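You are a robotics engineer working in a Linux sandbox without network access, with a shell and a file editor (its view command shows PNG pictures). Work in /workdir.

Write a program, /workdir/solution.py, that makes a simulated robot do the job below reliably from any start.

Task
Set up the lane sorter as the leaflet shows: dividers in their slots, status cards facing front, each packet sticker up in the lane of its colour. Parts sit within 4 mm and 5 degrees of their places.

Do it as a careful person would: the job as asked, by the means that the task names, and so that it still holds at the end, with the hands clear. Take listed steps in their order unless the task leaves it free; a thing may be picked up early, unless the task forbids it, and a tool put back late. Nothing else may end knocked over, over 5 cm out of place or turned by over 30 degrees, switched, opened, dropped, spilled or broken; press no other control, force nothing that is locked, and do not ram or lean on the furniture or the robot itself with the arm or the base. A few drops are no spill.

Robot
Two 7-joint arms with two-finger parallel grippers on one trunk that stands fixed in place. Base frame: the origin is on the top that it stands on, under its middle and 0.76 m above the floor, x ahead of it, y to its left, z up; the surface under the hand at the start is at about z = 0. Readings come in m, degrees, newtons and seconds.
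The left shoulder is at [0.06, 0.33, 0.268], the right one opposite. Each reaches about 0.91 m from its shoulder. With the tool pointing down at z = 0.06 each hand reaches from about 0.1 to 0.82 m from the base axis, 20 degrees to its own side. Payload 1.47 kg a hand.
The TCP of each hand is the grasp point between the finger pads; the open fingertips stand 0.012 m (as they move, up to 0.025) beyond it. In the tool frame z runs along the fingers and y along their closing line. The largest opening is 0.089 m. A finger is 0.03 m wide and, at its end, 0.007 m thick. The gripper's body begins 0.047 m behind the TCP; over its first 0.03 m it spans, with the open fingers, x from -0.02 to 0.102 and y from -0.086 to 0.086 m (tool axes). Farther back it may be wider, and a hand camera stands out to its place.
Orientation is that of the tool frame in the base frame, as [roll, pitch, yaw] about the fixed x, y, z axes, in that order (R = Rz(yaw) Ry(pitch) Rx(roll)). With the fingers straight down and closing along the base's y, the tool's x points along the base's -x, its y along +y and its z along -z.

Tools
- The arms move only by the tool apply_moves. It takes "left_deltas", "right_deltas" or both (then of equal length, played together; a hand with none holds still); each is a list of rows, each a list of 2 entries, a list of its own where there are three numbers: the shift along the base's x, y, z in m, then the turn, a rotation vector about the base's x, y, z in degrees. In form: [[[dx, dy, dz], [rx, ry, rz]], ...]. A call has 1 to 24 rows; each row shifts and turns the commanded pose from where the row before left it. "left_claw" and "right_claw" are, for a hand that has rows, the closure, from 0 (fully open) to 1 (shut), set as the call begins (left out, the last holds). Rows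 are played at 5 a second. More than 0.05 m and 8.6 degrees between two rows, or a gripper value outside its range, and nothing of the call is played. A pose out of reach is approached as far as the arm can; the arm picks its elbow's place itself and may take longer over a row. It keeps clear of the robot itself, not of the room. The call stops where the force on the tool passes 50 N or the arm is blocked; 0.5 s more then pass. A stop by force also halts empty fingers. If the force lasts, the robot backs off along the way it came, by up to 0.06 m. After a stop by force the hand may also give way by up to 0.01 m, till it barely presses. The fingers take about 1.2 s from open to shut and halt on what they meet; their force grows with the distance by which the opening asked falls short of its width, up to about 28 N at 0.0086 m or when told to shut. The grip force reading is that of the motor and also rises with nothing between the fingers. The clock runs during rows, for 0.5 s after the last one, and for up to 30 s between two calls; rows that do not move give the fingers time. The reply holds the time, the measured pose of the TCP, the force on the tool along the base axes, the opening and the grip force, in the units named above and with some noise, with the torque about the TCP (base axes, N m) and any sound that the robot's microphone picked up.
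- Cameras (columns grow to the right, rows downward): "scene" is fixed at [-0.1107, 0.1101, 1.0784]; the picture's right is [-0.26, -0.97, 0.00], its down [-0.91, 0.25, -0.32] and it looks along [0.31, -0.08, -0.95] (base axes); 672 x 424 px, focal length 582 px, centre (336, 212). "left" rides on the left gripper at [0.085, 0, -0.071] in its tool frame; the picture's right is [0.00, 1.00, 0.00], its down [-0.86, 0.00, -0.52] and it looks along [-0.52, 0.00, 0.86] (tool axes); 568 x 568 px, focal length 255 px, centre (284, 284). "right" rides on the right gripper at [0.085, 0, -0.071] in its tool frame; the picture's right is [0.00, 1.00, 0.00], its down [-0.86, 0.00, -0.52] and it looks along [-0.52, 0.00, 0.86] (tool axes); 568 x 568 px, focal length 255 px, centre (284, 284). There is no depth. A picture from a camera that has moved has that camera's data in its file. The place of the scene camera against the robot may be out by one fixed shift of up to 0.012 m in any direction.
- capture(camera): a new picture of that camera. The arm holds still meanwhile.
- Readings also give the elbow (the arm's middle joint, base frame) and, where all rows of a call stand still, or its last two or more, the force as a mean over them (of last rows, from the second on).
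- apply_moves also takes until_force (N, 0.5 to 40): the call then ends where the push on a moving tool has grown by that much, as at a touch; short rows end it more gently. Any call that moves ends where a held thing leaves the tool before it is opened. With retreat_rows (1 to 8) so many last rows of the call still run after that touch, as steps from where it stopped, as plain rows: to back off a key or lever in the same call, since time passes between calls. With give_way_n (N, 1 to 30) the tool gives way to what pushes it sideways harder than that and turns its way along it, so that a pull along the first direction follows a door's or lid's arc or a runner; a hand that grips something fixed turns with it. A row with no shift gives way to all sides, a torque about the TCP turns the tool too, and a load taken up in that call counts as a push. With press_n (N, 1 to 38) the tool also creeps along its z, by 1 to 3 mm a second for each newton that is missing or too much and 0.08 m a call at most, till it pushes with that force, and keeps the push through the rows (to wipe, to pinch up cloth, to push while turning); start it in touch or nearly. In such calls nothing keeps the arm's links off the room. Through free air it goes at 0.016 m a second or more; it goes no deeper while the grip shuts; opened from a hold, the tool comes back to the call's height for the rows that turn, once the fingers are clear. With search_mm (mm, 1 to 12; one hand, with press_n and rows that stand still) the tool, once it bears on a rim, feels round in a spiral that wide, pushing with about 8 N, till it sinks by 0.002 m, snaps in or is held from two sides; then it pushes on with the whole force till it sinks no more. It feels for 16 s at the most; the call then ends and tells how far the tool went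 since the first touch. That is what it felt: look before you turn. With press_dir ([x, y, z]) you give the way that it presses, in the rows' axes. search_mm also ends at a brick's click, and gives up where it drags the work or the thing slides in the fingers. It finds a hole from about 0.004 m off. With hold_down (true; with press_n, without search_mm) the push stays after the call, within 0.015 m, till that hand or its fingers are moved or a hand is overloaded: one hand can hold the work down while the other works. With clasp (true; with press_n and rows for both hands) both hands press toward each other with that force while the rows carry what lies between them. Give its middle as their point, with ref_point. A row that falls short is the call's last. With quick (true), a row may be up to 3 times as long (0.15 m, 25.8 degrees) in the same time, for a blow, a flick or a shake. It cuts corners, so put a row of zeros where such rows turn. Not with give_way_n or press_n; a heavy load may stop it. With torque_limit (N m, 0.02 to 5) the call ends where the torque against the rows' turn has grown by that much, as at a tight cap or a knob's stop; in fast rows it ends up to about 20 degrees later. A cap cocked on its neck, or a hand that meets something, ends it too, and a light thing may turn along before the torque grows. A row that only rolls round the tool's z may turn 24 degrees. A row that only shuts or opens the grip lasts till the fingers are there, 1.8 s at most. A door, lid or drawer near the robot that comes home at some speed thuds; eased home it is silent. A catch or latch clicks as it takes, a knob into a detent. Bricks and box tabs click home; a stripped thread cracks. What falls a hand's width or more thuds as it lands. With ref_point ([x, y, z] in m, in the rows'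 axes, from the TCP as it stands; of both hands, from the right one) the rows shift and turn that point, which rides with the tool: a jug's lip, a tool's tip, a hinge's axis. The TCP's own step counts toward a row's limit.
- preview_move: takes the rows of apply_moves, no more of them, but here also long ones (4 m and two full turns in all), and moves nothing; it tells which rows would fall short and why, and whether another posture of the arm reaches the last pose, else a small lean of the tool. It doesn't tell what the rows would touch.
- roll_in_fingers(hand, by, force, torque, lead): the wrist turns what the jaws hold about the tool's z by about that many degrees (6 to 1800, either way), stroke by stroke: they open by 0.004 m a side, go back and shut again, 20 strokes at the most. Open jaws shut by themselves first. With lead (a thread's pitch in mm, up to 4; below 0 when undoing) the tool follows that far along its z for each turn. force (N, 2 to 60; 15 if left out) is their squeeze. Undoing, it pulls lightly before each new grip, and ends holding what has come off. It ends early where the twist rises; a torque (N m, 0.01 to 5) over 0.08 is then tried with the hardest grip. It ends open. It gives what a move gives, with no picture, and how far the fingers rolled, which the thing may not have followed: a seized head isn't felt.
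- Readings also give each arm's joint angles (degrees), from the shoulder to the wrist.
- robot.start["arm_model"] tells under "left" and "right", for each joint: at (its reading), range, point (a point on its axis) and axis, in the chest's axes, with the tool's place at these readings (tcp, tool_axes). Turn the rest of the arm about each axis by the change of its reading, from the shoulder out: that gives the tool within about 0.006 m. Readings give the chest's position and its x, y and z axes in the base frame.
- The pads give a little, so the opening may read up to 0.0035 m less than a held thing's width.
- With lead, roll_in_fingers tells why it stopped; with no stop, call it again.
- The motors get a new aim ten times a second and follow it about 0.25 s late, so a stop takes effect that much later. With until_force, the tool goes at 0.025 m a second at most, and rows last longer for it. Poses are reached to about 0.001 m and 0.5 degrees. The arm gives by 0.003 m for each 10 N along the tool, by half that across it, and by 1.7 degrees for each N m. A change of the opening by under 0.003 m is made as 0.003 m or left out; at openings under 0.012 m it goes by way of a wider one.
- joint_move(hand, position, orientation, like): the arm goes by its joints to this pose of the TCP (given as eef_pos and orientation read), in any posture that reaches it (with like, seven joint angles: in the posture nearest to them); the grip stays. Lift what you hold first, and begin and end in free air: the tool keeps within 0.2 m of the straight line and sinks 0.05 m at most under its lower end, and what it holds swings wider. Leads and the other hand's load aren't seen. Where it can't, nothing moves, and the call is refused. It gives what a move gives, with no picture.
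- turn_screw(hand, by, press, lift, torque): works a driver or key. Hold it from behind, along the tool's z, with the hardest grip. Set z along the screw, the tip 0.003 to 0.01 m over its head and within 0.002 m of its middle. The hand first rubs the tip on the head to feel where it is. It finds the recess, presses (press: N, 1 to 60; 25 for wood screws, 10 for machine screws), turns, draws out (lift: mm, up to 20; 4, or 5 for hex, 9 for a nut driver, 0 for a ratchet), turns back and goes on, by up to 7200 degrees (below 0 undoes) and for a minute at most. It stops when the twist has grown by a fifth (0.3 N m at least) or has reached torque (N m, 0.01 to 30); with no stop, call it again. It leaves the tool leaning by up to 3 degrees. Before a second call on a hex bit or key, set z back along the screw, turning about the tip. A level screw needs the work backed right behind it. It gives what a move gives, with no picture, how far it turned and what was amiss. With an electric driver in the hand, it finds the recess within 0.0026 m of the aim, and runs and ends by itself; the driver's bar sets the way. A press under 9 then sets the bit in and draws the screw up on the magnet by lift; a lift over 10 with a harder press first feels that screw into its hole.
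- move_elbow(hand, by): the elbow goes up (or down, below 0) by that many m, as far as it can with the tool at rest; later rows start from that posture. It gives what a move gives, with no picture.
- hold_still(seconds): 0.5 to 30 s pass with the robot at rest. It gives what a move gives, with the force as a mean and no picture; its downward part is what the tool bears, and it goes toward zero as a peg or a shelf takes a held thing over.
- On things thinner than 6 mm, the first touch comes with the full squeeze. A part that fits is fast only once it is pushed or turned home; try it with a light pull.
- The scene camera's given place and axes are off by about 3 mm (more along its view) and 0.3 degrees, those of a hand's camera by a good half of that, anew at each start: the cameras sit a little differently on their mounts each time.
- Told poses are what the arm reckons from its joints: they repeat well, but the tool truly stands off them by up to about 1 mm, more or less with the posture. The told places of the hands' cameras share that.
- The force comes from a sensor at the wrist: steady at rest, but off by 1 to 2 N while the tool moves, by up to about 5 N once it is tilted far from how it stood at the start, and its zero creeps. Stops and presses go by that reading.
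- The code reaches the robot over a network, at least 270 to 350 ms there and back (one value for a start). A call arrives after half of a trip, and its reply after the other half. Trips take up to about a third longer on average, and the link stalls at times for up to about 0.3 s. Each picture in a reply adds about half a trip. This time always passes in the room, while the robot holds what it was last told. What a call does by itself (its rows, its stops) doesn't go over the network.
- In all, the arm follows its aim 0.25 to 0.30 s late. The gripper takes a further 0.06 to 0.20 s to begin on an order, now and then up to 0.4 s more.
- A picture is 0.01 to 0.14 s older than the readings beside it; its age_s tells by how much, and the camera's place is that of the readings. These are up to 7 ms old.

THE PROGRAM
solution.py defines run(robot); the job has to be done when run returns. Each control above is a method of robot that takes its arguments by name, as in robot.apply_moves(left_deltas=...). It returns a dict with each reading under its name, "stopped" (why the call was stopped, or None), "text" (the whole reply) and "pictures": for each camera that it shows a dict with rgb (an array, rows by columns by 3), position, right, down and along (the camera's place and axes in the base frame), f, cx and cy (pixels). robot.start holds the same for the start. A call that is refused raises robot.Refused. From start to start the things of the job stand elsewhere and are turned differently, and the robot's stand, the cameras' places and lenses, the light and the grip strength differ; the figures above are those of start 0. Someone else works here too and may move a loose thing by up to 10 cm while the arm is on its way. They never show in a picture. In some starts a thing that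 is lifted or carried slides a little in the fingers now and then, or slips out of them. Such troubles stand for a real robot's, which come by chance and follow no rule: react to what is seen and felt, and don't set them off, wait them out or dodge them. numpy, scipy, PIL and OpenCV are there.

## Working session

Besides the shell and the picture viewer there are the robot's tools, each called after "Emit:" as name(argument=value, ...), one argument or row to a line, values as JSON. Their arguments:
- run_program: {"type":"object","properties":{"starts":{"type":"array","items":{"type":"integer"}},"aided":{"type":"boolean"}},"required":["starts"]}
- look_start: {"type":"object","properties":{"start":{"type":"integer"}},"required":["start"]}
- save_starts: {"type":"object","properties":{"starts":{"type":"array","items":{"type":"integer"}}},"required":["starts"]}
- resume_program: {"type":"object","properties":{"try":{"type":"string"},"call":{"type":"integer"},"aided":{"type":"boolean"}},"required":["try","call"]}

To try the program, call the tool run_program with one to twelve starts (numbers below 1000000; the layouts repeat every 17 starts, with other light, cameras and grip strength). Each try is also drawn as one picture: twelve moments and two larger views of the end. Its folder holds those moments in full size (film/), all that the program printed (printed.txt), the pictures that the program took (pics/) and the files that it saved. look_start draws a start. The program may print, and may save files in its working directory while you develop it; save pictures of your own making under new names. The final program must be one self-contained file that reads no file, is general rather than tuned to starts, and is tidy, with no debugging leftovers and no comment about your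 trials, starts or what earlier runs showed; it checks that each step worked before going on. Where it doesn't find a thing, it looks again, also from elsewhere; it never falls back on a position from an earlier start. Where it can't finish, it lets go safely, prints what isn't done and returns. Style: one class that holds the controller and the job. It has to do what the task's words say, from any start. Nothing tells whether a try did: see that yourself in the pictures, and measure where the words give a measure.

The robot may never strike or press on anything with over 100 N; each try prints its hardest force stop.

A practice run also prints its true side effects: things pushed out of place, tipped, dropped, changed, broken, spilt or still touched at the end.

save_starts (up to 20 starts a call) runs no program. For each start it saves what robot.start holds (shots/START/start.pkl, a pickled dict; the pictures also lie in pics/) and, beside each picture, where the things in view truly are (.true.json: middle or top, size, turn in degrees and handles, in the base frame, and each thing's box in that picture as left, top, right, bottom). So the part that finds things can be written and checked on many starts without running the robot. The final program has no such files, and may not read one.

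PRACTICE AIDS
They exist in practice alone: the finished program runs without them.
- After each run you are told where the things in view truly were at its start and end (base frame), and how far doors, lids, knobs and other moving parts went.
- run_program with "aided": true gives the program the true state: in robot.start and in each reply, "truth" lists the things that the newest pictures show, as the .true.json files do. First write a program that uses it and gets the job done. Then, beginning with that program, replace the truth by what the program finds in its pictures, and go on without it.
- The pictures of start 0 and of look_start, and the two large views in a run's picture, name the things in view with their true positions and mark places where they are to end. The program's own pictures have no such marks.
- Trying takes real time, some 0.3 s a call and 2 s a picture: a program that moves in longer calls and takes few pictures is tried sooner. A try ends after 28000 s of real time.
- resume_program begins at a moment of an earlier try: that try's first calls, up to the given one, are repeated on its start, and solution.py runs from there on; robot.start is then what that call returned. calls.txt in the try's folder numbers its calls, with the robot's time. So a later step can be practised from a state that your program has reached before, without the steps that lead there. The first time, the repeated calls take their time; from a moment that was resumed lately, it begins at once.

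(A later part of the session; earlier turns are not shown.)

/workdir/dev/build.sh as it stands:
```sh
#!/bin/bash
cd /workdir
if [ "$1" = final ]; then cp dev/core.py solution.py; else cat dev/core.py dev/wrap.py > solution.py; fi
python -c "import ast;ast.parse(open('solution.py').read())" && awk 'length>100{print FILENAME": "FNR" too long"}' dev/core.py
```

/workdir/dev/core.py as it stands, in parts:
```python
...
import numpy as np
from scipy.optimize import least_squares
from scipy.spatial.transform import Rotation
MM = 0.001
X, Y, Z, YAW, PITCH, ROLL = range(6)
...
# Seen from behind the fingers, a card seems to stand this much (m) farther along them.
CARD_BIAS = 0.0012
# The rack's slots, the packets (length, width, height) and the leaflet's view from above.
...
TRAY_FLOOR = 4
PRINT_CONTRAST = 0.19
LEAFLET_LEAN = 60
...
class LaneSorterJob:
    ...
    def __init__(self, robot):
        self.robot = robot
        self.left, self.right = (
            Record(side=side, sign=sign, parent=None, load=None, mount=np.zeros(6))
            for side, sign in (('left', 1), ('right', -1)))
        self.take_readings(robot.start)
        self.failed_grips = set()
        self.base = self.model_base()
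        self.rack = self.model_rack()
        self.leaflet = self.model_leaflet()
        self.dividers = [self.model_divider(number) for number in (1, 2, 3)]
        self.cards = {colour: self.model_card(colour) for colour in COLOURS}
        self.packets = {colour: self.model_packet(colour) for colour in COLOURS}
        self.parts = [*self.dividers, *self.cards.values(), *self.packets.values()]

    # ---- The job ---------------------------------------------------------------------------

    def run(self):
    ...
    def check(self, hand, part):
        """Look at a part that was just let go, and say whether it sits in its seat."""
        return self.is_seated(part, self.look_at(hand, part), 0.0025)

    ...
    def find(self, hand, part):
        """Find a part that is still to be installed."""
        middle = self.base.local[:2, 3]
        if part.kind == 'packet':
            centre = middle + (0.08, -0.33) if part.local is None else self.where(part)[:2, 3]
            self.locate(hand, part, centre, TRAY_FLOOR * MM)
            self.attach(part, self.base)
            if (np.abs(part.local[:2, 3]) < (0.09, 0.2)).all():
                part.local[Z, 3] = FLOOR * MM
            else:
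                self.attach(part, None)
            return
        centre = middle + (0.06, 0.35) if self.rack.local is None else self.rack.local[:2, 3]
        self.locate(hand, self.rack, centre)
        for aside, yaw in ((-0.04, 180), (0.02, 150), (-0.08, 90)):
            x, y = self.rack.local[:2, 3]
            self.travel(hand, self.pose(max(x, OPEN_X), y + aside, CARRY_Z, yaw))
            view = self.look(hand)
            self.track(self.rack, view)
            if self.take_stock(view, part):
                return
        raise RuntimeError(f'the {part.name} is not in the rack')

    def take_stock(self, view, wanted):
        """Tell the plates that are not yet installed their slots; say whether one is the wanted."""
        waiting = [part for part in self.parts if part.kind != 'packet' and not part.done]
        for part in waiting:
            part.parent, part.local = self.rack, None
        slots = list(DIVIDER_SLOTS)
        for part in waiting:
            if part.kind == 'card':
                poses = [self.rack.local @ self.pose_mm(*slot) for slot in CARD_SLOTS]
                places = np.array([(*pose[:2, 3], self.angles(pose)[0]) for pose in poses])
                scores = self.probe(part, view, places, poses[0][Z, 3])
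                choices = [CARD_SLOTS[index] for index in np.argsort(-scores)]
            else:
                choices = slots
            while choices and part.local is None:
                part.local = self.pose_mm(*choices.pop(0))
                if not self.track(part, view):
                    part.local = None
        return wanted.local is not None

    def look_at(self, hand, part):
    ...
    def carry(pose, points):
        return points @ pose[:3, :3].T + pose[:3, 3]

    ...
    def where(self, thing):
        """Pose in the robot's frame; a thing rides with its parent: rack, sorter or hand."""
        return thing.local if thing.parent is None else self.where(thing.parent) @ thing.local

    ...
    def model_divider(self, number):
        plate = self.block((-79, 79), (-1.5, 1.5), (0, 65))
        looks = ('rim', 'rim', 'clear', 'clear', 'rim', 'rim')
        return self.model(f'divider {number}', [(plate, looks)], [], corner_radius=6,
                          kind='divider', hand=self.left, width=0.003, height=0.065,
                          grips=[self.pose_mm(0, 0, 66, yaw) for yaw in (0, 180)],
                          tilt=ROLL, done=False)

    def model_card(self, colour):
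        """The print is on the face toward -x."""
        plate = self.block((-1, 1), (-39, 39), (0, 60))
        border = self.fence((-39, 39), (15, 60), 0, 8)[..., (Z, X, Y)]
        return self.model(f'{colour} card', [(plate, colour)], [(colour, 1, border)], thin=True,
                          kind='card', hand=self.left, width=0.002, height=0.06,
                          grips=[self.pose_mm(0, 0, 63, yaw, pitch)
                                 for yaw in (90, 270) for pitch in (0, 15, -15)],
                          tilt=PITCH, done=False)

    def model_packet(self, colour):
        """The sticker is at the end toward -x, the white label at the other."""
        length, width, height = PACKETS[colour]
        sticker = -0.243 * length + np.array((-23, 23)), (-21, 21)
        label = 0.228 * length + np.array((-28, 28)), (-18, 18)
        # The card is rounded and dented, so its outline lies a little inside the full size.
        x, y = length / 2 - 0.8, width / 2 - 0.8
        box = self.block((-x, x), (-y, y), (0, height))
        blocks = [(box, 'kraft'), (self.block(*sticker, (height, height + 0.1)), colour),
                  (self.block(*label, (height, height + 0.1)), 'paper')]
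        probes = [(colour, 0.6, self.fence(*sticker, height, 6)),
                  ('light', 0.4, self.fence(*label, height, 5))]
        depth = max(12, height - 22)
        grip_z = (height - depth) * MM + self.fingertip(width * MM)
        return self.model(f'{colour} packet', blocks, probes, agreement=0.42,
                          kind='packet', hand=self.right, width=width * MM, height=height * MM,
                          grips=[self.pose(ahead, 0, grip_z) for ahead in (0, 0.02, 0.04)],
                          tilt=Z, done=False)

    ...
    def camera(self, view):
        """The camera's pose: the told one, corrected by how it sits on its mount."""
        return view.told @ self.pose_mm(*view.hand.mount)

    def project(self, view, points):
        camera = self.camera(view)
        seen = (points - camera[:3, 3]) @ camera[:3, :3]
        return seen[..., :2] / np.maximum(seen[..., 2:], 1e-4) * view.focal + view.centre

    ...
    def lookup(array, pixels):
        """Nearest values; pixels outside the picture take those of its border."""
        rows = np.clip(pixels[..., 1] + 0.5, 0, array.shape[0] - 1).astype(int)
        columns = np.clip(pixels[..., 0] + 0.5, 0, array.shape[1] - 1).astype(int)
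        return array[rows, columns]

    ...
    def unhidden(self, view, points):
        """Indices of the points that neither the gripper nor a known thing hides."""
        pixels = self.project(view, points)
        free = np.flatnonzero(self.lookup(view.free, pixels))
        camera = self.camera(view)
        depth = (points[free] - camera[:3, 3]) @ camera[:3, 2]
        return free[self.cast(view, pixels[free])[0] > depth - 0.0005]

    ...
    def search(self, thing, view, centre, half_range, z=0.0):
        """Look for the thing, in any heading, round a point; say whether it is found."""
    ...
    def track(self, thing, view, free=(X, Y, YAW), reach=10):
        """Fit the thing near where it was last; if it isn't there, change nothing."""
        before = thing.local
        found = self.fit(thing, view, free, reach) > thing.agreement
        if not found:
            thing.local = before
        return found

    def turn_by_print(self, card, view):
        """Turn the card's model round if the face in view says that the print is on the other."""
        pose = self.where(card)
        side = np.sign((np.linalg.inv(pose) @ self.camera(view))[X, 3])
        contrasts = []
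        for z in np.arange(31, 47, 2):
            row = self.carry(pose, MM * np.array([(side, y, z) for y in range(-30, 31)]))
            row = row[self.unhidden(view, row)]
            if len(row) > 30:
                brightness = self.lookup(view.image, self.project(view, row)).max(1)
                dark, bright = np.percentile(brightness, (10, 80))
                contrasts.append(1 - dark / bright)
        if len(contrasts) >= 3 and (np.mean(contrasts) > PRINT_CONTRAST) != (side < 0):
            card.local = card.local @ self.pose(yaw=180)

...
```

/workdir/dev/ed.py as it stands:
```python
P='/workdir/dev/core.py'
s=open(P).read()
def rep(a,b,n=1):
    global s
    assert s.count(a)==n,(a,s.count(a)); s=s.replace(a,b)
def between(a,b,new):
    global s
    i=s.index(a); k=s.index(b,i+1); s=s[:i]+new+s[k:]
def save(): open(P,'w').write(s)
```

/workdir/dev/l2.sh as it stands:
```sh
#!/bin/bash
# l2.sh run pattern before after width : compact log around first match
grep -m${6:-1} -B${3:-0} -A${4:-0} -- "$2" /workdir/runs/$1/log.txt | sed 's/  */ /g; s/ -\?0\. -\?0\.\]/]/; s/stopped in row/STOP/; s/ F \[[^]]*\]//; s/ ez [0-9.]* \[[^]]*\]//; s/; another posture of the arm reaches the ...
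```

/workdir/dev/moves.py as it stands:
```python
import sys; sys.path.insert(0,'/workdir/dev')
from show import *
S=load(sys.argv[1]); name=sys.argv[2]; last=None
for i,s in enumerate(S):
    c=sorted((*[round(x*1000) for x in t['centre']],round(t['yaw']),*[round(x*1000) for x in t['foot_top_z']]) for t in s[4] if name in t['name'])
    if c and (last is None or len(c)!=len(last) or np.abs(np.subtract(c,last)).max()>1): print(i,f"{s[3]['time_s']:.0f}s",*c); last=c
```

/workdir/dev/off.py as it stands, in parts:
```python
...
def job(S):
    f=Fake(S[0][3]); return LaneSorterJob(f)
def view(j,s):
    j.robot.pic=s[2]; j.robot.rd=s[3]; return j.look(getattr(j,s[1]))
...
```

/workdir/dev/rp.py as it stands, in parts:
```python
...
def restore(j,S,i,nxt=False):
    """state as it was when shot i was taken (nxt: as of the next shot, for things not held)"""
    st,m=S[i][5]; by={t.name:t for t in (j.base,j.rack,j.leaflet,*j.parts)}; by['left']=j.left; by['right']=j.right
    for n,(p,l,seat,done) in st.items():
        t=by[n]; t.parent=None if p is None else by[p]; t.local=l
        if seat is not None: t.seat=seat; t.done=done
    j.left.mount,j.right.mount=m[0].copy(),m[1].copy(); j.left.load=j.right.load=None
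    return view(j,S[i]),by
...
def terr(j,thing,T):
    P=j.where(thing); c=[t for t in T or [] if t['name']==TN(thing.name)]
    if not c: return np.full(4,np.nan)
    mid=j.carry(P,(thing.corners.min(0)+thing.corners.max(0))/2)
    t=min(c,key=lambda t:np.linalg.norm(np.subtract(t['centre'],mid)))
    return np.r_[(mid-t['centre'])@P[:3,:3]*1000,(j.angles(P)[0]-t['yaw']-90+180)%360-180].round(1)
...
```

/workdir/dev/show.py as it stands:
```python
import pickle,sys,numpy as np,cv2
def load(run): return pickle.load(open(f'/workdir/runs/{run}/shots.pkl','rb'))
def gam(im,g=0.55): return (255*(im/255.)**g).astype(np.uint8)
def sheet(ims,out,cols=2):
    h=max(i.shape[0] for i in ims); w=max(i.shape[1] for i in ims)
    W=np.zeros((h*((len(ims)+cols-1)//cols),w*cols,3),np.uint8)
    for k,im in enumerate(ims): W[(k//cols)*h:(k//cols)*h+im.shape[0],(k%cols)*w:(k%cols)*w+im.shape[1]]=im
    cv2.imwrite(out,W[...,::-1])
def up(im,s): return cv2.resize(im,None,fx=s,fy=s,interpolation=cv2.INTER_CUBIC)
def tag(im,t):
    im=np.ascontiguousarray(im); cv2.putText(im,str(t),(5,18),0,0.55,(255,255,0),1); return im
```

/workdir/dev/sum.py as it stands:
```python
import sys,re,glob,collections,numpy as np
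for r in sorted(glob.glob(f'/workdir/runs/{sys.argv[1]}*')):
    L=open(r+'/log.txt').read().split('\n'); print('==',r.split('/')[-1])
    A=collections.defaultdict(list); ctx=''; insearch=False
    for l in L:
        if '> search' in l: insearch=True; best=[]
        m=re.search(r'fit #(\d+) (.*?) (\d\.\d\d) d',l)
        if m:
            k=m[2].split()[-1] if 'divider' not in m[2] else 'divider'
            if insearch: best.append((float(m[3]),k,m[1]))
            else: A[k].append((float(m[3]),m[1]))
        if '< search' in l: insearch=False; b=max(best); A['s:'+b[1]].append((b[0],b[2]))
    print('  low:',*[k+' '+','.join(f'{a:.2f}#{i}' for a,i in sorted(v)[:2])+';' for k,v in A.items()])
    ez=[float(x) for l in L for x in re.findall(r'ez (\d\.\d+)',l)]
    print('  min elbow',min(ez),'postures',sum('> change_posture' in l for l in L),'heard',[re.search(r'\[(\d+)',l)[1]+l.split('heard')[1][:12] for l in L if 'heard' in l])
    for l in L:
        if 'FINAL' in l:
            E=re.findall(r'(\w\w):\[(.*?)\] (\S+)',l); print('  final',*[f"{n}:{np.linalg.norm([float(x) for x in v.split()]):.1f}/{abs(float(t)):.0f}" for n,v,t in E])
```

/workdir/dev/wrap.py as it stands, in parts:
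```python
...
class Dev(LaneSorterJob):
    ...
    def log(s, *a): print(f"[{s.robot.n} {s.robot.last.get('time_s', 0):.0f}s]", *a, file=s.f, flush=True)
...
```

Emit:
run_program(
  starts=[35,38,46,32,33,24,25,22],
  aided=true,
)

```text
start 35: the program ran to its end; ended at 636 s after 487 calls; force stops 0; side effects: none; picture: runs/015_start35/film.png
truly, at the start (base frame, m): lane sorter base middle [0.241, -0.033, 0.053], turned -101.0 degrees; short lane divider middle [0.257, 0.411, 0.042], turned -89.0 degrees; short lane divider middle [0.258, 0.366, 0.042], turned -89.0 degrees; short lane divider middle [0.258, 0.321, 0.042], turned -89.0 degrees; yellow status card middle [0.234, 0.248, 0.039], turned -89.0 degrees; blue status card middle [0.334, 0.249, 0.039], turned -89.0 degrees; green status card middle [0.184, 0.248, 0.039], turned -89.0 degrees; red status card middle [0.284, 0.249, 0.039], turned -89.0 degrees; yellow-stickered packet middle [0.403, -0.432, 0.024], turned -91.0 degrees; blue-stickered packet middle [0.249, -0.342, 0.02], turned -91.0 degrees; green-stickered packet middle [0.247, -0.428, 0.022], turned -91.0 degrees; red-stickered packet middle [0.405, -0.346, 0.027], turned -91.0 degrees; lane sorter leaflet middle [0.513, -0.041, 0.133], turned -93.0 degrees; divider rack middle [0.258, 0.316, 0.014], turned -89.0 degrees; status card middle [0.602, 0.378, 0.033], turned -91.0 degrees; left end divider middle [0.445, 0.494, 0.045], turned -91.0 degrees
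truly, at the end (base frame, m): lane sorter base middle [0.241, -0.033, 0.053], turned -101.0 degrees; short lane divider middle [0.26, 0.06, 0.047], turned -101.0 degrees; short lane divider middle [0.241, -0.033, 0.047], turned -101.0 degrees; short lane divider middle [0.223, -0.127, 0.047], turned -101.0 degrees; yellow status card middle [0.351, 0.091, 0.105], turned -101.0 degrees; blue status card middle [0.333, -0.002, 0.105], turned -101.0 degrees; green status card middle [0.315, -0.095, 0.105], turned -101.0 degrees; red status card middle [0.297, -0.188, 0.105], turned -101.0 degrees; yellow-stickered packet middle [0.267, 0.106, 0.034], turned -101.0 degrees; blue-stickered packet middle [0.25, 0.014, 0.03], turned -101.0 degrees; green-stickered packet middle [0.231, -0.079, 0.032], turned -101.0 degrees; red-stickered packet middle [0.213, -0.173, 0.037], turned -101.0 degrees; tall carton middle [0.317, 0.745, 0.143], turned -97.0 degrees; status card middle [0.388, -0.585, 0.033], turned -90.0 degrees; status card middle [0.188, -0.585, 0.033], turned -90.0 degrees; left end divider middle [0.445, 0.494, 0.045], turned -91.0 degrees
Lanes from left to right: yellow, blue, green, red
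The yellow card: it slipped out of the fingers.
The lane sorter is set up.

start 38: the program ran to its end; ended at 761 s after 580 calls; force stops 0; side effects: none; picture: runs/015_start38/film.png
truly, at the start (base frame, m): lane sorter base middle [0.259, -0.1, 0.053], turned -81.0 degrees; short lane divider middle [0.381, 0.358, 0.042], turned -91.0 degrees; short lane divider middle [0.38, 0.313, 0.042], turned -91.0 degrees; short lane divider middle [0.38, 0.268, 0.042], turned -91.0 degrees; yellow status card middle [0.353, 0.196, 0.039], turned -91.0 degrees; blue status card middle [0.453, 0.194, 0.039], turned -91.0 degrees; green status card middle [0.303, 0.196, 0.039], turned -91.0 degrees; red status card middle [0.403, 0.195, 0.039], turned -91.0 degrees; yellow-stickered packet middle [0.484, -0.472, 0.024], turned -90.0 degrees; blue-stickered packet middle [0.329, -0.385, 0.02], turned -90.0 degrees; green-stickered packet middle [0.328, -0.471, 0.022], turned -90.0 degrees; red-stickered packet middle [0.485, -0.386, 0.027], turned -90.0 degrees; lane sorter leaflet middle [0.571, -0.093, 0.133], turned -92.0 degrees; divider rack middle [0.38, 0.263, 0.014], turned -91.0 degrees; packet tray middle [0.407, -0.428, 0.007], turned -90.0 degrees; status card middle [0.652, 0.328, 0.033], turned -91.0 degrees
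truly, at the end (base frame, m): lane sorter base middle [0.259, -0.1, 0.053], turned -81.0 degrees; short lane divider middle [0.244, -0.006, 0.047], turned -81.0 degrees; short lane divider middle [0.257, -0.1, 0.047], turned -81.0 degrees; short lane divider middle [0.272, -0.194, 0.047], turned -81.0 degrees; yellow status card middle [0.321, 0.054, 0.105], turned -81.0 degrees; blue status card middle [0.335, -0.041, 0.105], turned -82.0 degrees; green status card middle [0.349, -0.134, 0.105], turned -82.0 degrees; red status card middle [0.363, -0.228, 0.105], turned -82.0 degrees; yellow-stickered packet middle [0.236, 0.041, 0.034], turned -81.0 degrees; blue-stickered packet middle [0.25, -0.052, 0.03], turned -81.0 degrees; green-stickered packet middle [0.265, -0.147, 0.032], turned -82.0 degrees; red-stickered packet middle [0.279, -0.24, 0.037], turned -81.0 degrees; tall carton middle [0.367, 0.695, 0.143], turned -97.0 degrees; big yellow-taped carton middle [0.602, 0.697, 0.387], turned -102.0 degrees; status card middle [0.238, -0.635, 0.033], turned -90.0 degrees; in-progress sign stand middle [0.299, -0.635, 0.026], turned -90.0 degrees
Lanes from left to right: yellow, blue, green, red
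The yellow card did not come to rest in its seat; lifting it again.
The yellow card did not come to rest in its seat; lifting it again.
The yellow card does not sit right yet.
The red card did not come to rest in its seat; lifting it again.
The red card did not come to rest in its seat; lifting it again.
The red card does not sit right yet.
The red packet: it is not between the fingers.
The red packet: the fingers met something.
The lane sorter is set up.

start 46: the program ran to its end; ended at 657 s after 472 calls; force stops 0; side effects: none; picture: runs/015_start46/film.png
truly, at the start (base frame, m): lane sorter base middle [0.276, -0.091, 0.053], turned -98.0 degrees; short lane divider middle [0.34, 0.355, 0.042], turned -90.0 degrees; short lane divider middle [0.34, 0.31, 0.042], turned -90.0 degrees; short lane divider middle [0.34, 0.265, 0.042], turned -90.0 degrees; yellow status card middle [0.315, 0.192, 0.039], turned -90.0 degrees; blue status card middle [0.415, 0.192, 0.039], turned -90.0 degrees; green status card middle [0.265, 0.192, 0.039], turned -90.0 degrees; red status card middle [0.365, 0.192, 0.039], turned -90.0 degrees; yellow-stickered packet middle [0.41, -0.483, 0.024], turned -97.0 degrees; blue-stickered packet middle [0.266, -0.378, 0.02], turned -97.0 degrees; green-stickered packet middle [0.255, -0.463, 0.022], turned -97.0 degrees; red-stickered packet middle [0.421, -0.398, 0.027], turned -97.0 degrees; lane sorter leaflet middle [0.58, -0.069, 0.133], turned -92.0 degrees; divider rack middle [0.34, 0.26, 0.014], turned -90.0 degrees; packet tray middle [0.338, -0.43, 0.007], turned -97.0 degrees; status card middle [0.652, 0.328, 0.033], turned -91.0 degrees
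truly, at the end (base frame, m): lane sorter base middle [0.276, -0.091, 0.053], turned -98.0 degrees; short lane divider middle [0.289, 0.003, 0.047], turned -98.0 degrees; short lane divider middle [0.276, -0.091, 0.047], turned -98.0 degrees; short lane divider middle [0.262, -0.185, 0.047], turned -98.0 degrees; yellow status card middle [0.38, 0.039, 0.105], turned -98.0 degrees; blue status card middle [0.366, -0.056, 0.105], turned -98.0 degrees; green status card middle [0.353, -0.15, 0.105], turned -98.0 degrees; red status card middle [0.34, -0.244, 0.105], turned -98.0 degrees; yellow-stickered packet middle [0.296, 0.05, 0.034], turned -98.0 degrees; blue-stickered packet middle [0.281, -0.043, 0.03], turned -99.0 degrees; green-stickered packet middle [0.268, -0.138, 0.032], turned -98.0 degrees; red-stickered packet middle [0.255, -0.232, 0.037], turned -98.0 degrees; tall carton middle [0.367, 0.695, 0.143], turned -97.0 degrees; status card middle [0.238, -0.635, 0.033], turned -90.0 degrees; packet tray middle [0.338, -0.43, 0.007], turned -97.0 degrees; in-progress sign stand middle [0.299, -0.635, 0.026], turned -90.0 degrees
Lanes from left to right: yellow, blue, green, red
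The divider 1: it slipped out of the fingers.
The lane sorter is set up.

start 32: the program ran to its end; ended at 611 s after 456 calls; force stops 0; side effects: none; picture: runs/015_start32/film.png
truly, at the start (base frame, m): lane sorter base middle [0.224, 0.056, 0.053], turned -109.0 degrees; short lane divider middle [0.322, 0.504, 0.042], turned -89.0 degrees; short lane divider middle [0.323, 0.459, 0.042], turned -89.0 degrees; short lane divider middle [0.323, 0.414, 0.042], turned -89.0 degrees; yellow status card middle [0.299, 0.341, 0.039], turned -89.0 degrees; blue status card middle [0.399, 0.342, 0.039], turned -89.0 degrees; green status card middle [0.249, 0.34, 0.039], turned -89.0 degrees; red status card middle [0.349, 0.341, 0.039], turned -89.0 degrees; yellow-stickered packet middle [0.39, -0.34, 0.024], turned -95.0 degrees; blue-stickered packet middle [0.242, -0.242, 0.02], turned -95.0 degrees; green-stickered packet middle [0.235, -0.327, 0.022], turned -95.0 degrees; red-stickered packet middle [0.397, -0.254, 0.027], turned -95.0 degrees; lane sorter leaflet middle [0.539, 0.055, 0.133], turned -90.0 degrees; left end divider middle [0.495, 0.594, 0.045], turned -91.0 degrees; divider rack middle [0.323, 0.409, 0.014], turned -89.0 degrees; status card middle [0.652, 0.478, 0.033], turned -91.0 degrees
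truly, at the end (base frame, m): lane sorter base middle [0.224, 0.056, 0.053], turned -109.0 degrees; short lane divider middle [0.253, 0.146, 0.047], turned -109.0 degrees; short lane divider middle [0.223, 0.056, 0.047], turned -109.0 degrees; short lane divider middle [0.191, -0.034, 0.047], turned -109.0 degrees; yellow status card middle [0.35, 0.163, 0.105], turned -109.0 degrees; blue status card middle [0.319, 0.074, 0.105], turned -109.0 degrees; green status card middle [0.288, -0.016, 0.105], turned -108.0 degrees; red status card middle [0.257, -0.106, 0.105], turned -109.0 degrees; yellow-stickered packet middle [0.27, 0.19, 0.034], turned -109.0 degrees; blue-stickered packet middle [0.238, 0.101, 0.03], turned -110.0 degrees; green-stickered packet middle [0.209, 0.011, 0.032], turned -109.0 degrees; red-stickered packet middle [0.176, -0.078, 0.037], turned -109.0 degrees; status card middle [0.238, -0.485, 0.033], turned -90.0 degrees; in-progress sign stand middle [0.299, -0.485, 0.026], turned -90.0 degrees; status card middle [0.438, -0.485, 0.033], turned -90.0 degrees; divider rack middle [0.321, 0.408, 0.014], turned -89.0 degrees
Lanes from left to right: yellow, blue, green, red
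The lane sorter is set up.

start 33: the program ran to its end; ended at 657 s after 484 calls; force stops 0; side effects: none; picture: runs/015_start33/film.png
truly, at the start (base frame, m): lane sorter base middle [0.223, 0.013, 0.053], turned -67.0 degrees; short lane divider middle [0.34, 0.455, 0.042], turned -90.0 degrees; short lane divider middle [0.34, 0.41, 0.042], turned -90.0 degrees; short lane divider middle [0.34, 0.365, 0.042], turned -90.0 degrees; yellow status card middle [0.315, 0.292, 0.039], turned -90.0 degrees; blue status card middle [0.415, 0.292, 0.039], turned -90.0 degrees; green status card middle [0.265, 0.292, 0.039], turned -90.0 degrees; red status card middle [0.365, 0.292, 0.039], turned -90.0 degrees; yellow-stickered packet middle [0.465, -0.386, 0.024], turned -92.0 degrees; blue-stickered packet middle [0.313, -0.294, 0.02], turned -92.0 degrees; green-stickered packet middle [0.309, -0.38, 0.022], turned -92.0 degrees; red-stickered packet middle [0.468, -0.3, 0.027], turned -92.0 degrees; divider rack middle [0.34, 0.36, 0.014], turned -90.0 degrees; lane sorter leaflet middle [0.576, 0.007, 0.133], turned -83.0 degrees; left end divider middle [0.495, 0.544, 0.045], turned -91.0 degrees; status card middle [0.652, 0.428, 0.033], turned -91.0 degrees
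truly, at the end (base frame, m): lane sorter base middle [0.223, 0.013, 0.053], turned -67.0 degrees; short lane divider middle [0.185, 0.1, 0.047], turned -67.0 degrees; short lane divider middle [0.222, 0.013, 0.047], turned -67.0 degrees; short lane divider middle [0.259, -0.074, 0.047], turned -67.0 degrees; yellow status card middle [0.244, 0.178, 0.105], turned -67.0 degrees; blue status card middle [0.281, 0.09, 0.105], turned -67.0 degrees; green status card middle [0.318, 0.003, 0.105], turned -67.0 degrees; red status card middle [0.356, -0.084, 0.105], turned -67.0 degrees; yellow-stickered packet middle [0.165, 0.145, 0.034], turned -67.0 degrees; blue-stickered packet middle [0.204, 0.057, 0.03], turned -67.0 degrees; green-stickered packet middle [0.24, -0.031, 0.032], turned -67.0 degrees; red-stickered packet middle [0.277, -0.118, 0.037], turned -67.0 degrees; status card middle [0.238, -0.535, 0.033], turned -90.0 degrees; in-progress sign stand middle [0.299, -0.535, 0.026], turned -90.0 degrees; status card middle [0.438, -0.535, 0.033], turned -90.0 degrees; tall carton middle [0.367, 0.795, 0.143], turned -97.0 degrees
Lanes from left to right: yellow, blue, green, red
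The red packet: it is not between the fingers.
The red packet: the fingers met something.
The lane sorter is set up.

start 24: the program ran to its end; ended at 685 s after 494 calls; force stops 0; side effects: none; picture: runs/015_start24/film.png
truly, at the start (base frame, m): lane sorter base middle [0.364, -0.039, 0.053], turned -95.0 degrees; short lane divider middle [0.34, 0.405, 0.042], turned -90.0 degrees; short lane divider middle [0.34, 0.36, 0.042], turned -90.0 degrees; short lane divider middle [0.34, 0.315, 0.042], turned -90.0 degrees; yellow status card middle [0.315, 0.242, 0.039], turned -90.0 degrees; blue status card middle [0.415, 0.242, 0.039], turned -90.0 degrees; green status card middle [0.265, 0.242, 0.039], turned -90.0 degrees; red status card middle [0.365, 0.242, 0.039], turned -90.0 degrees; yellow-stickered packet middle [0.428, -0.419, 0.024], turned -81.0 degrees; blue-stickered packet middle [0.261, -0.357, 0.02], turned -81.0 degrees; green-stickered packet middle [0.274, -0.442, 0.022], turned -81.0 degrees; red-stickered packet middle [0.415, -0.333, 0.027], turned -81.0 degrees; lane sorter leaflet middle [0.581, -0.03, 0.133], turned -90.0 degrees; divider rack middle [0.34, 0.31, 0.014], turned -90.0 degrees; status card middle [0.652, 0.378, 0.033], turned -91.0 degrees; packet tray middle [0.345, -0.388, 0.007], turned -81.0 degrees
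truly, at the end (base frame, m): lane sorter base middle [0.364, -0.039, 0.053], turned -95.0 degrees; short lane divider middle [0.37, 0.056, 0.047], turned -94.0 degrees; short lane divider middle [0.362, -0.038, 0.047], turned -95.0 degrees; short lane divider middle [0.355, -0.133, 0.047], turned -95.0 degrees; yellow status card middle [0.459, 0.096, 0.105], turned -95.0 degrees; blue status card middle [0.451, 0.002, 0.105], turned -95.0 degrees; green status card middle [0.444, -0.093, 0.105], turned -95.0 degrees; red status card middle [0.436, -0.187, 0.105], turned -95.0 degrees; yellow-stickered packet middle [0.374, 0.104, 0.034], turned -94.0 degrees; blue-stickered packet middle [0.366, 0.009, 0.03], turned -94.0 degrees; green-stickered packet middle [0.359, -0.085, 0.032], turned -94.0 degrees; red-stickered packet middle [0.35, -0.18, 0.037], turned -94.0 degrees; tall carton middle [0.367, 0.745, 0.143], turned -97.0 degrees; status card middle [0.238, -0.585, 0.033], turned -90.0 degrees; in-progress sign stand middle [0.299, -0.585, 0.026], turned -90.0 degrees; status card middle [0.438, -0.585, 0.033], turned -90.0 degrees
Lanes from left to right: yellow, blue, green, red
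The divider 3: it slipped out of the fingers.
The blue packet: it is not between the fingers.
The lane sorter is set up.

start 25: the program ran to its end; ended at 628 s after 450 calls; force stops 0; side effects: none; picture: runs/015_start25/film.png
truly, at the start (base frame, m): lane sorter base middle [0.265, 0.018, 0.053], turned -136.0 degrees; short lane divider middle [0.34, 0.462, 0.042], turned -90.0 degrees; short lane divider middle [0.34, 0.417, 0.042], turned -90.0 degrees; short lane divider middle [0.34, 0.372, 0.042], turned -90.0 degrees; yellow status card middle [0.316, 0.299, 0.039], turned -90.0 degrees; blue status card middle [0.416, 0.3, 0.039], turned -90.0 degrees; green status card middle [0.266, 0.299, 0.039], turned -90.0 degrees; red status card middle [0.366, 0.3, 0.039], turned -90.0 degrees; yellow-stickered packet middle [0.411, -0.383, 0.024], turned -89.0 degrees; blue-stickered packet middle [0.254, -0.299, 0.02], turned -89.0 degrees; green-stickered packet middle [0.255, -0.385, 0.022], turned -89.0 degrees; red-stickered packet middle [0.41, -0.297, 0.027], turned -89.0 degrees; lane sorter leaflet middle [0.593, 0.002, 0.133], turned -91.0 degrees; divider rack middle [0.34, 0.367, 0.014], turned -90.0 degrees; packet tray middle [0.332, -0.341, 0.007], turned -89.0 degrees
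truly, at the end (base frame, m): lane sorter base middle [0.265, 0.018, 0.053], turned -136.0 degrees; short lane divider middle [0.333, 0.084, 0.047], turned -136.0 degrees; short lane divider middle [0.265, 0.018, 0.047], turned -136.0 degrees; short lane divider middle [0.196, -0.048, 0.047], turned -136.0 degrees; yellow status card middle [0.426, 0.056, 0.105], turned -136.0 degrees; blue status card middle [0.357, -0.009, 0.105], turned -136.0 degrees; green status card middle [0.289, -0.075, 0.105], turned -136.0 degrees; red status card middle [0.22, -0.141, 0.105], turned -136.0 degrees; yellow-stickered packet middle [0.366, 0.117, 0.034], turned -136.0 degrees; blue-stickered packet middle [0.298, 0.051, 0.03], turned -137.0 degrees; green-stickered packet middle [0.229, -0.013, 0.032], turned -137.0 degrees; red-stickered packet middle [0.16, -0.079, 0.037], turned -136.0 degrees; status card middle [0.238, -0.535, 0.033], turned -90.0 degrees; in-progress sign stand middle [0.299, -0.535, 0.026], turned -90.0 degrees; status card middle [0.438, -0.535, 0.033], turned -90.0 degrees; tall carton middle [0.367, 0.795, 0.143], turned -97.0 degrees
Lanes from left to right: yellow, blue, green, red
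The lane sorter is set up.

start 22: the program ran to its end; ended at 602 s after 438 calls; force stops 0; side effects: none; picture: runs/015_start22/film.png
truly, at the start (base frame, m): lane sorter base middle [0.359, 0.014, 0.053], turned -98.0 degrees; short lane divider middle [0.34, 0.455, 0.042], turned -90.0 degrees; short lane divider middle [0.34, 0.41, 0.042], turned -90.0 degrees; short lane divider middle [0.34, 0.365, 0.042], turned -90.0 degrees; yellow status card middle [0.315, 0.292, 0.039], turned -90.0 degrees; blue status card middle [0.415, 0.292, 0.039], turned -90.0 degrees; green status card middle [0.265, 0.292, 0.039], turned -90.0 degrees; red status card middle [0.365, 0.292, 0.039], turned -90.0 degrees; yellow-stickered packet middle [0.465, -0.353, 0.024], turned -90.0 degrees; blue-stickered packet middle [0.309, -0.268, 0.02], turned -90.0 degrees; green-stickered packet middle [0.309, -0.354, 0.022], turned -90.0 degrees; red-stickered packet middle [0.465, -0.267, 0.027], turned -90.0 degrees; lane sorter leaflet middle [0.598, 0.032, 0.133], turned -90.0 degrees; divider rack middle [0.34, 0.36, 0.014], turned -90.0 degrees; left end divider middle [0.495, 0.544, 0.045], turned -91.0 degrees; status card middle [0.652, 0.429, 0.033], turned -91.0 degrees
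truly, at the end (base frame, m): lane sorter base middle [0.359, 0.014, 0.053], turned -98.0 degrees; short lane divider middle [0.371, 0.108, 0.047], turned -98.0 degrees; short lane divider middle [0.357, 0.014, 0.047], turned -98.0 degrees; short lane divider middle [0.345, -0.079, 0.047], turned -98.0 degrees; yellow status card middle [0.461, 0.145, 0.105], turned -98.0 degrees; blue status card middle [0.448, 0.05, 0.105], turned -98.0 degrees; green status card middle [0.436, -0.044, 0.105], turned -98.0 degrees; red status card middle [0.423, -0.139, 0.105], turned -98.0 degrees; yellow-stickered packet middle [0.376, 0.155, 0.034], turned -98.0 degrees; blue-stickered packet middle [0.364, 0.061, 0.03], turned -98.0 degrees; green-stickered packet middle [0.351, -0.034, 0.032], turned -98.0 degrees; red-stickered packet middle [0.338, -0.128, 0.037], turned -98.0 degrees; status card middle [0.238, -0.535, 0.033], turned -90.0 degrees; in-progress sign stand middle [0.299, -0.535, 0.026], turned -90.0 degrees; status card middle [0.438, -0.535, 0.033], turned -90.0 degrees; tall carton middle [0.367, 0.795, 0.143], turned -97.0 degrees
Lanes from left to right: yellow, blue, green, red
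The lane sorter is set up.
```

```bash
cd /workdir; python dev/sum.py 015 | grep "final\|==" | paste - - | cut -c1-150; python dev/rel.py 015 card; for r in 015_start35 015_start46 015_start24; do dev/l2.sh $r "! p[a-z_]* it slipped" 1 0 140 9 | grep " go " | sed 's/ q \[[^]]*\]//; s/the held t.*//' ; done; for r in 015_start38 015_start33; do python dev/moves.py $r 'red-stickered packet' | head -4; done; python dev/moves.py 015_start24 'blue-stickered packet' | head -3
```

```text
== 015_start22	  final d1:1.0/0 d2:1.0/0 d3:0.3/0 yc:1.8/0 bc:1.0/0 gc:0.9/0 rc:0.7/0 rp:1.2/0 yp:1.9/0 gp:1.1/0 bp:0.7/0
== 015_start24	  final d1:0.6/0 d2:1.4/0 d3:1.3/1 yc:1.1/0 bc:1.3/0 gc:0.8/0 rc:1.4/0 rp:1.2/1 yp:1.8/1 gp:1.2/1 bp:1.3/1
== 015_start25	  final d1:0.7/0 d2:1.0/0 d3:0.8/0 yc:0.6/0 bc:0.7/0 gc:0.4/0 rc:0.9/0 rp:2.3/0 yp:1.3/0 gp:1.7/1 bp:0.8/1
== 015_start32	  final d1:1.2/0 d2:0.3/0 d3:1.0/0 yc:0.4/0 bc:0.4/0 gc:0.3/1 rc:0.1/0 rp:1.0/0 yp:1.3/0 gp:1.5/0 bp:0.6/1
== 015_start33	  final d1:0.8/0 d2:0.4/0 d3:0.1/0 yc:1.2/0 bc:0.9/0 gc:1.3/0 rc:1.3/0 rp:1.1/0 yp:2.0/0 gp:0.6/0 bp:0.8/0
== 015_start35	  final d1:1.5/0 d2:1.0/0 d3:1.9/0 yc:0.4/0 bc:0.6/0 gc:0.9/0 rc:1.1/0 rp:0.7/0 yp:1.3/0 gp:0.4/0 bp:1.0/0
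== 015_start38	  final d1:0.9/0 d2:1.0/0 d3:0.9/0 yc:1.3/0 bc:1.1/1 gc:0.4/1 rc:1.3/1 rp:1.7/0 yp:0.8/0 gp:0.4/1 bp:1.4/0
== 015_start46	  final d1:0.2/0 d2:1.0/0 d3:0.8/0 yc:1.1/0 bc:0.4/0 gc:0.5/0 rc:0.7/0 rp:0.6/0 yp:1.3/0 gp:0.4/0 bp:1.0/1
015_start22 (-1.0 -0.5 z4 -0.8|4) (-0.7 -0.0 z9 -0.7|9) (-1.6 -0.1 z-0 -0.9|0) (-0.8 0.6 z0 -0.1|0)
015_start24 (-0.8 -0.8 z-0 0.1|0) (-0.9 -0.3 z0 -0.1|0) (-1.3 0.1 z-1 -0.2|0) (-0.4 1.1 z-1 0.0|0)
015_start25 (-0.5 0.5 z0 0.0|0) (-1.3 0.1 z-0 0.0|0) (-1.0 -0.2 z0 -0.8|0) (-0.5 -0.4 z0 0.2|0)
015_start32 (-1.5 -0.4 z0 -0.7|0) (-1.0 0.3 z1 -0.9|0) (-1.4 -0.1 z0 -0.8|0) (-1.1 -0.5 z0 0.0|0)
015_start33 (-1.4 -0.7 z0 -0.9|0) (-2.3 0.1 z-0 -0.7|0) (-1.4 -0.0 z0 -0.3|0) (-1.2 0.4 z0 -1.0|0)
015_start35 (-0.9 0.7 z-0 -0.3|0) (-0.3 1.0 z1 -0.1|0) (-0.9 0.6 z0 -0.7|0) (-0.6 0.2 z-0 -0.7|8)
015_start38 (-3.0 1.2 z-1 -179.1|30) (0.3 0.5 z1 1.0|1) (0.3 0.5 z-0 0.8|0) (0.7 -0.3 z-0 0.2|0) (-3.1 -1.6 z0 180.2|23) (0.2 -1.4 z-1 0.2|0)
015_start46 (-1.0 1.3 z-0 -0.3|0) (-0.0 1.2 z4 0.1|5) (-0.8 1.0 z4 0.2|4) (0.2 1.1 z0 -0.4|0)
[-0.92  0.14  0.07  0.  ] [0.83 0.71 1.87 6.47]
[168 226s] go l [234. 246. 107. 92.] off [ 0. 0.4 -0.4] gap 0.0 STOP 3 (left hand): 
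[61 97s] go l [341. 265. 110. 180.] off [-0.2 -0.4 1.2] gap 0.0 
[127 185s] go l [341. 406. 110. 180.] off [-1. 0.1 -0.3] gap 0.0 
0 10s (485, -386, 27, -90, 4, 50)
68 532s (467, -410, 27, -91, 4, 50)
72 563s (468, -394, 27, -91, 4, 50)
76 588s (279, -241, 197, -82, 174, 221)
0 9s (468, -300, 27, -92, 4, 50)
54 421s (450, -324, 27, -92, 4, 50)
58 456s (451, -309, 27, -93, 4, 50)
62 482s (278, -120, 193, -67, 170, 217)
0 10s (261, -357, 20, -81, 4, 35)
75 600s (286, -440, 20, -77, 4, 35)
80 649s (364, 8, 194, -95, 178, 210)
```

```bash
cd /workdir; for r in 015_start38 015_start33; do dev/l2.sh $r "fingers met something" 12 0 150 | grep -v "fit #.*0\.[0-3][0-9] d" | sed 's/ q \[[^]]*\]//'; done
```

```text
[417 543s] fit #70 green packet 0.44 d [ 3.4 -0.9 0. -0.7 0. 0. ] err [57.8 -0.9 -0.4] 179.3
[417 543s] < search True
[419 546s] go r [ 467. -404. 220. -1.] off [ 0.1 -0.4 0.4] gap 62.0 
[420 549s] go r [ 467. -404. 89. -1.] off [-0.3 0.2 -1.1] gap 62.0 
[422 550s] fit #71 red packet 0.81 d [-0. 0. 0.1 0.1 0. 0. ] err [-0.1 0.7 -0.3] 0.1
[423 553s] go r [ 467. -404. 49. -1.] off [0.2 0.5 8.2] gap 62.0 STOP 8 (right hand): the force on the tool changed b
[424 554s] go r [ 467. -404. 58. -1.] off [-0.2 -0.3 -0.7] gap 62.0 
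[425 555s] go r [ 467. -404. 58. -1.] off [ 0.1 -0.4 1.1] gap 47.2 
[426 557s] go r [ 467. -395. 59. -1.] off [0.5 0.2 0.1] gap 47.2 
[427 558s] go r [ 468. -394. 59. -1.] off [ 0.2 0.3 -1.3] gap 55.6 
[427 558s] ! pick the fingers met something
[320 432s] < search True
[322 436s] go r [ 451. -320. 220. -2.] off [-0.3 -0. -0.1] gap 62.0 
[323 438s] go r [ 451. -320. 89. -2.] off [-0.1 -0.3 0. ] gap 62.0 
[325 439s] fit #57 red packet 0.78 d [-0.2 -0.2 -0.8 0. 0. 0. ] err [ 0.2 -0.7 -0.5] -0.4
[326 444s] go r [ 450. -320. 48. -2.] off [0.3 0.2 8.1] gap 62.0 STOP 9 (right hand): the force on the tool changed by
[327 445s] go r [ 451. -320. 58. -2.] off [-0.1 -0.6 -0.2] gap 62.0 
[328 448s] go r [ 451. -320. 58. -3.] off [0.2 0.2 1.4] gap 47.1 
[329 449s] go r [ 451. -310. 59. -3.] off [0.6 0.3 0. ] gap 47.1 
[330 450s] go r [ 452. -310. 59. -3.] off [-0.4 0.3 -1.1] gap 55.5 
[330 450s] ! pick the fingers met something
```

```bash
cd /workdir; cat > dev/prn.py <<'E'
import sys; sys.path.insert(0,'/workdir/dev')
from rp import *
import re,glob
def cases(pat):
  for r in [p.split('/')[-2] for p in sorted(glob.glob(f'/workdir/runs/{pat}*/shots.pkl'))]:
    S=load(r); j=job(S); L=open(f'/workdir/runs/{r}/log.txt').read().split('\n')
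    for i,l in enumerate(L):
        m=re.search(r'> (pick \w+|is_seated) (\w+ card)',l)
        if not m: continue
        sh=[int(re.search(r'#(\d+)',l)[1]) for l in L[i:i+12] if 'fit #' in l and m[2] in l][:1]
        if not sh: continue
        v,by=restore(j,S,sh[0]); c=by[m[2]]
        if c.parent is j.base: j.track(j.base,v)
        if 'seated' in m[1]: c.local=c.seat; ok=j.track(c,v,(Z,ROLL))
        else: ok=j.track(c,v,(X,Y,YAW,PITCH))
        e=terr(j,c,S[sh[0]][4])
        if not ok or np.isnan(e[3]): continue
        if abs(e[3])>90: c.local=c.local@j.pose(yaw=180)
        front=(np.linalg.inv(j.where(c))@j.camera(v))[X,3]<0
        yield r,sh[0],m[1][:4],j,v,c,front
def rect(j,v,c,sc=3):
    y,z=np.meshgrid(np.arange(39,-39,-1/sc),np.arange(60,0,-1/sc)); side=np.sign((np.linalg.inv(j.where(c))@j.camera(v))[X,3])
    P=j.carry(j.where(c),MM*np.stack([np.full_like(y,side),-side*y,z],-1)); px=j.project(v,P).astype(np.float32)
    return np.clip(cv2.remap(v.image,px,None,cv2.INTER_LINEAR),0,255).astype(np.uint8)
def contrast(j,view,card):
    pose=j.where(card); side=np.sign((np.linalg.inv(pose)@j.camera(view))[X,3]); cs=[]
    for z in np.arange(31,47,2):
        row=j.carry(pose,MM*np.array([(side,y,z) for y in range(-30,31)])); row=row[j.unhidden(view,row)]
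        if len(row)>30:
            b=j.lookup(view.image,j.project(view,row)).max(1); d,br=np.percentile(b,(10,80)); cs.append(1-d/br)
    return np.mean(cs) if len(cs)>=3 else np.nan
if __name__=='__main__':
    R=[]
    for r,s,k,j,v,c,front in cases(sys.argv[1]): R.append((contrast(j,v,c),front,r[-7:],s,k,rect(j,v,c)))
    pickle.dump(R,open('/tmp/prn.pkl','wb'))
    F=sorted([x for x in R if x[1] and x[0]==x[0]],key=lambda x:x[0]); B=sorted([x for x in R if not x[1] and x[0]==x[0]],key=lambda x:-x[0])
    print(len(F),len(B),'nan',[(x[2:5]) for x in R if x[0]!=x[0]])
    print('front',[round(float(x[0]),2) for x in F[:16]]); print('back',[round(float(x[0]),2) for x in B[:16]])
    sheet([tag(x[5],f'{x[0]:.2f} {x[2]} {x[3]} {x[4]}') for x in F[:12]+B[:12]],'/workdir/view/a.png',6)
E
python dev/prn.py '01[2345]'
```

```text
156 96 nan []
front [0.25, 0.25, 0.25, 0.26, 0.26, 0.27, 0.27, 0.27, 0.28, 0.28, 0.29, 0.29, 0.29, 0.3, 0.3, 0.3]
back [0.23, 0.2, 0.16, 0.16, 0.14, 0.14, 0.13, 0.12, 0.11, 0.11, 0.11, 0.11, 0.11, 0.1, 0.1, 0.09]
```

View /workdir/view/a.png

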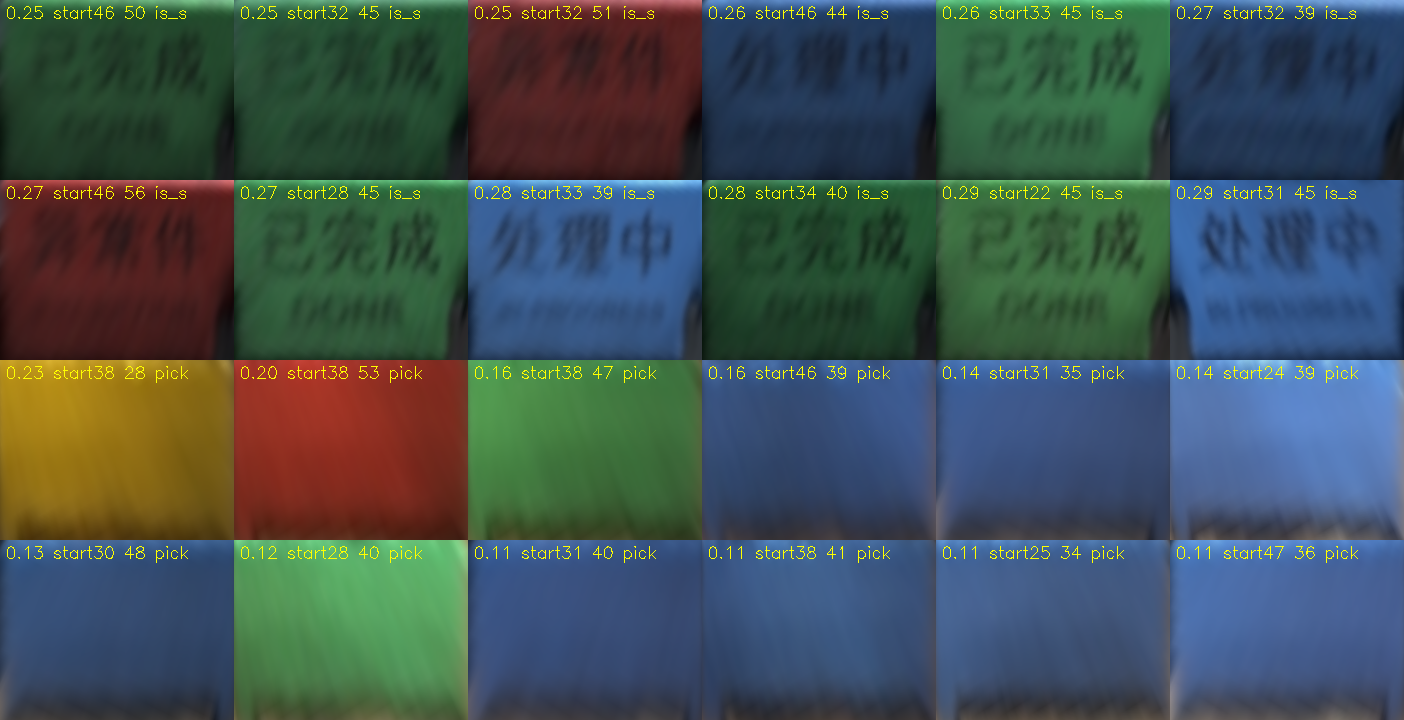

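```bash
cd /workdir; cat > /tmp/v10.py <<'E'
import pickle,numpy as np,cv2
from scipy.ndimage import grey_closing
R=pickle.load(open('/tmp/prn.pkl','rb'))
def rows(im): return np.array([im[int((60-z)*3),27:27+183:3].max(1) for z in range(31,47,2)],float)
def m_poly(im):
    r=rows(im); x=np.linspace(-1,1,r.shape[1]); f=np.array([np.polyval(np.polyfit(x,a,3),x) for a in r]); return np.mean((r-f).std(1)/r.mean(1))
def m_hat(im,w=15):
    r=rows(im); c=grey_closing(r,size=(1,w)); return np.mean(1-r/c)
def m_hat21(im): return m_hat(im,21)
def m_hat11(im): return m_hat(im,11)
for m in (m_poly,m_hat11,m_hat,m_hat21):
    F=sorted(m(x[5]) for x in R if x[1]); B=sorted((m(x[5]) for x in R if not x[1]),reverse=True)
    print(m.__name__,np.round(F[:6],3),np.round(B[:6],3),round(F[0]/B[0],1))
E
python /tmp/v10.py
```

```text
m_poly [0.097 0.098 0.112 0.113 0.113 0.116] [0.021 0.02  0.019 0.018 0.016 0.016] 4.7
m_hat11 [0.059 0.06  0.061 0.061 0.062 0.063] [0.01  0.009 0.009 0.009 0.009 0.009] 6.1
m_hat [0.074 0.075 0.075 0.077 0.078 0.08 ] [0.012 0.011 0.011 0.011 0.01  0.01 ] 6.1
m_hat21 [0.109 0.112 0.119 0.123 0.127 0.129] [0.019 0.015 0.015 0.014 0.014 0.014] 5.7
```

```bash
cd /workdir/dev; cat > /tmp/e4.py <<'E'
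import sys; sys.path.insert(0,'/workdir/dev')
import ed
from ed import *
rep('''                dark, bright = np.percentile(brightness, (10, 80))
                contrasts.append(1 - dark / bright)
''','''                # Strokes are narrow and get filled in; broad shadows are left as they are.
                contrasts.append(np.mean(1 - brightness / (grey_closing(brightness, 15) + 1e-3)))
''')
rep("PRINT_CONTRAST = 0.19","PRINT_CONTRAST = 0.035")
rep("from scipy.optimize import","from scipy.ndimage import grey_closing\nfrom scipy.optimize import")
rep("CARD_BIAS = 0.0012","CARD_BIAS = 0.001")
rep('''                return
        raise RuntimeError(f'the {part.name} is not in the rack')
''','''                return
        # One that slipped from the fingers may have dropped into its seat.
        part.parent, part.local = self.base, part.seat
        if not self.check(hand, part):
            part.local = None
            raise RuntimeError('it is neither in the rack nor in its seat')
''')
rep('''        """Tell the plates that are not yet installed their slots; say whether one is the wanted."""''','''        """Tell the plates that are not yet installed their slots; say if the wanted is there."""''')
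rep('''        return wanted.local is not None
''','''        alike = self.dividers if wanted.kind == 'divider' else [wanted]
        return all(part.local is not None for part in alike)
''')
rep('''        self.parts = [*self.dividers, *self.cards.values(), *self.packets.values()]
''','''        self.parts = [*self.dividers, *self.cards.values(), *self.packets.values()]
        for part in self.parts:
            part.grip, part.done = part.grips[0], False
''')
rep("tilt=ROLL, done=False)","tilt=ROLL)")
rep("tilt=PITCH, done=False)","tilt=PITCH)")
rep("tilt=Z, done=False)","tilt=Z)")
save()
E
python /tmp/e4.py; ./build.sh; cd /workdir; cat > /tmp/v11.py <<'E'
import sys; sys.path.insert(0,'/workdir/dev')
from prn import *
import core
R=[]
for r,s,k,j,v,c,front in cases('01[2345]'):
    o=[]
    for th in (0.02,0.035,0.06):
        core.PRINT_CONTRAST=th; b=c.local; j.turn_by_print(c,v); o.append(c.local is not b); c.local=b
    R.append(o)
print(len(R),np.sum(R,0))
E
python /tmp/v11.py
```

```text
252 [0 0 0]
```

```bash
cd /workdir; dev/build.sh final; cp dev/core.py dev/core_v1.py
```

```text
(no output)
```

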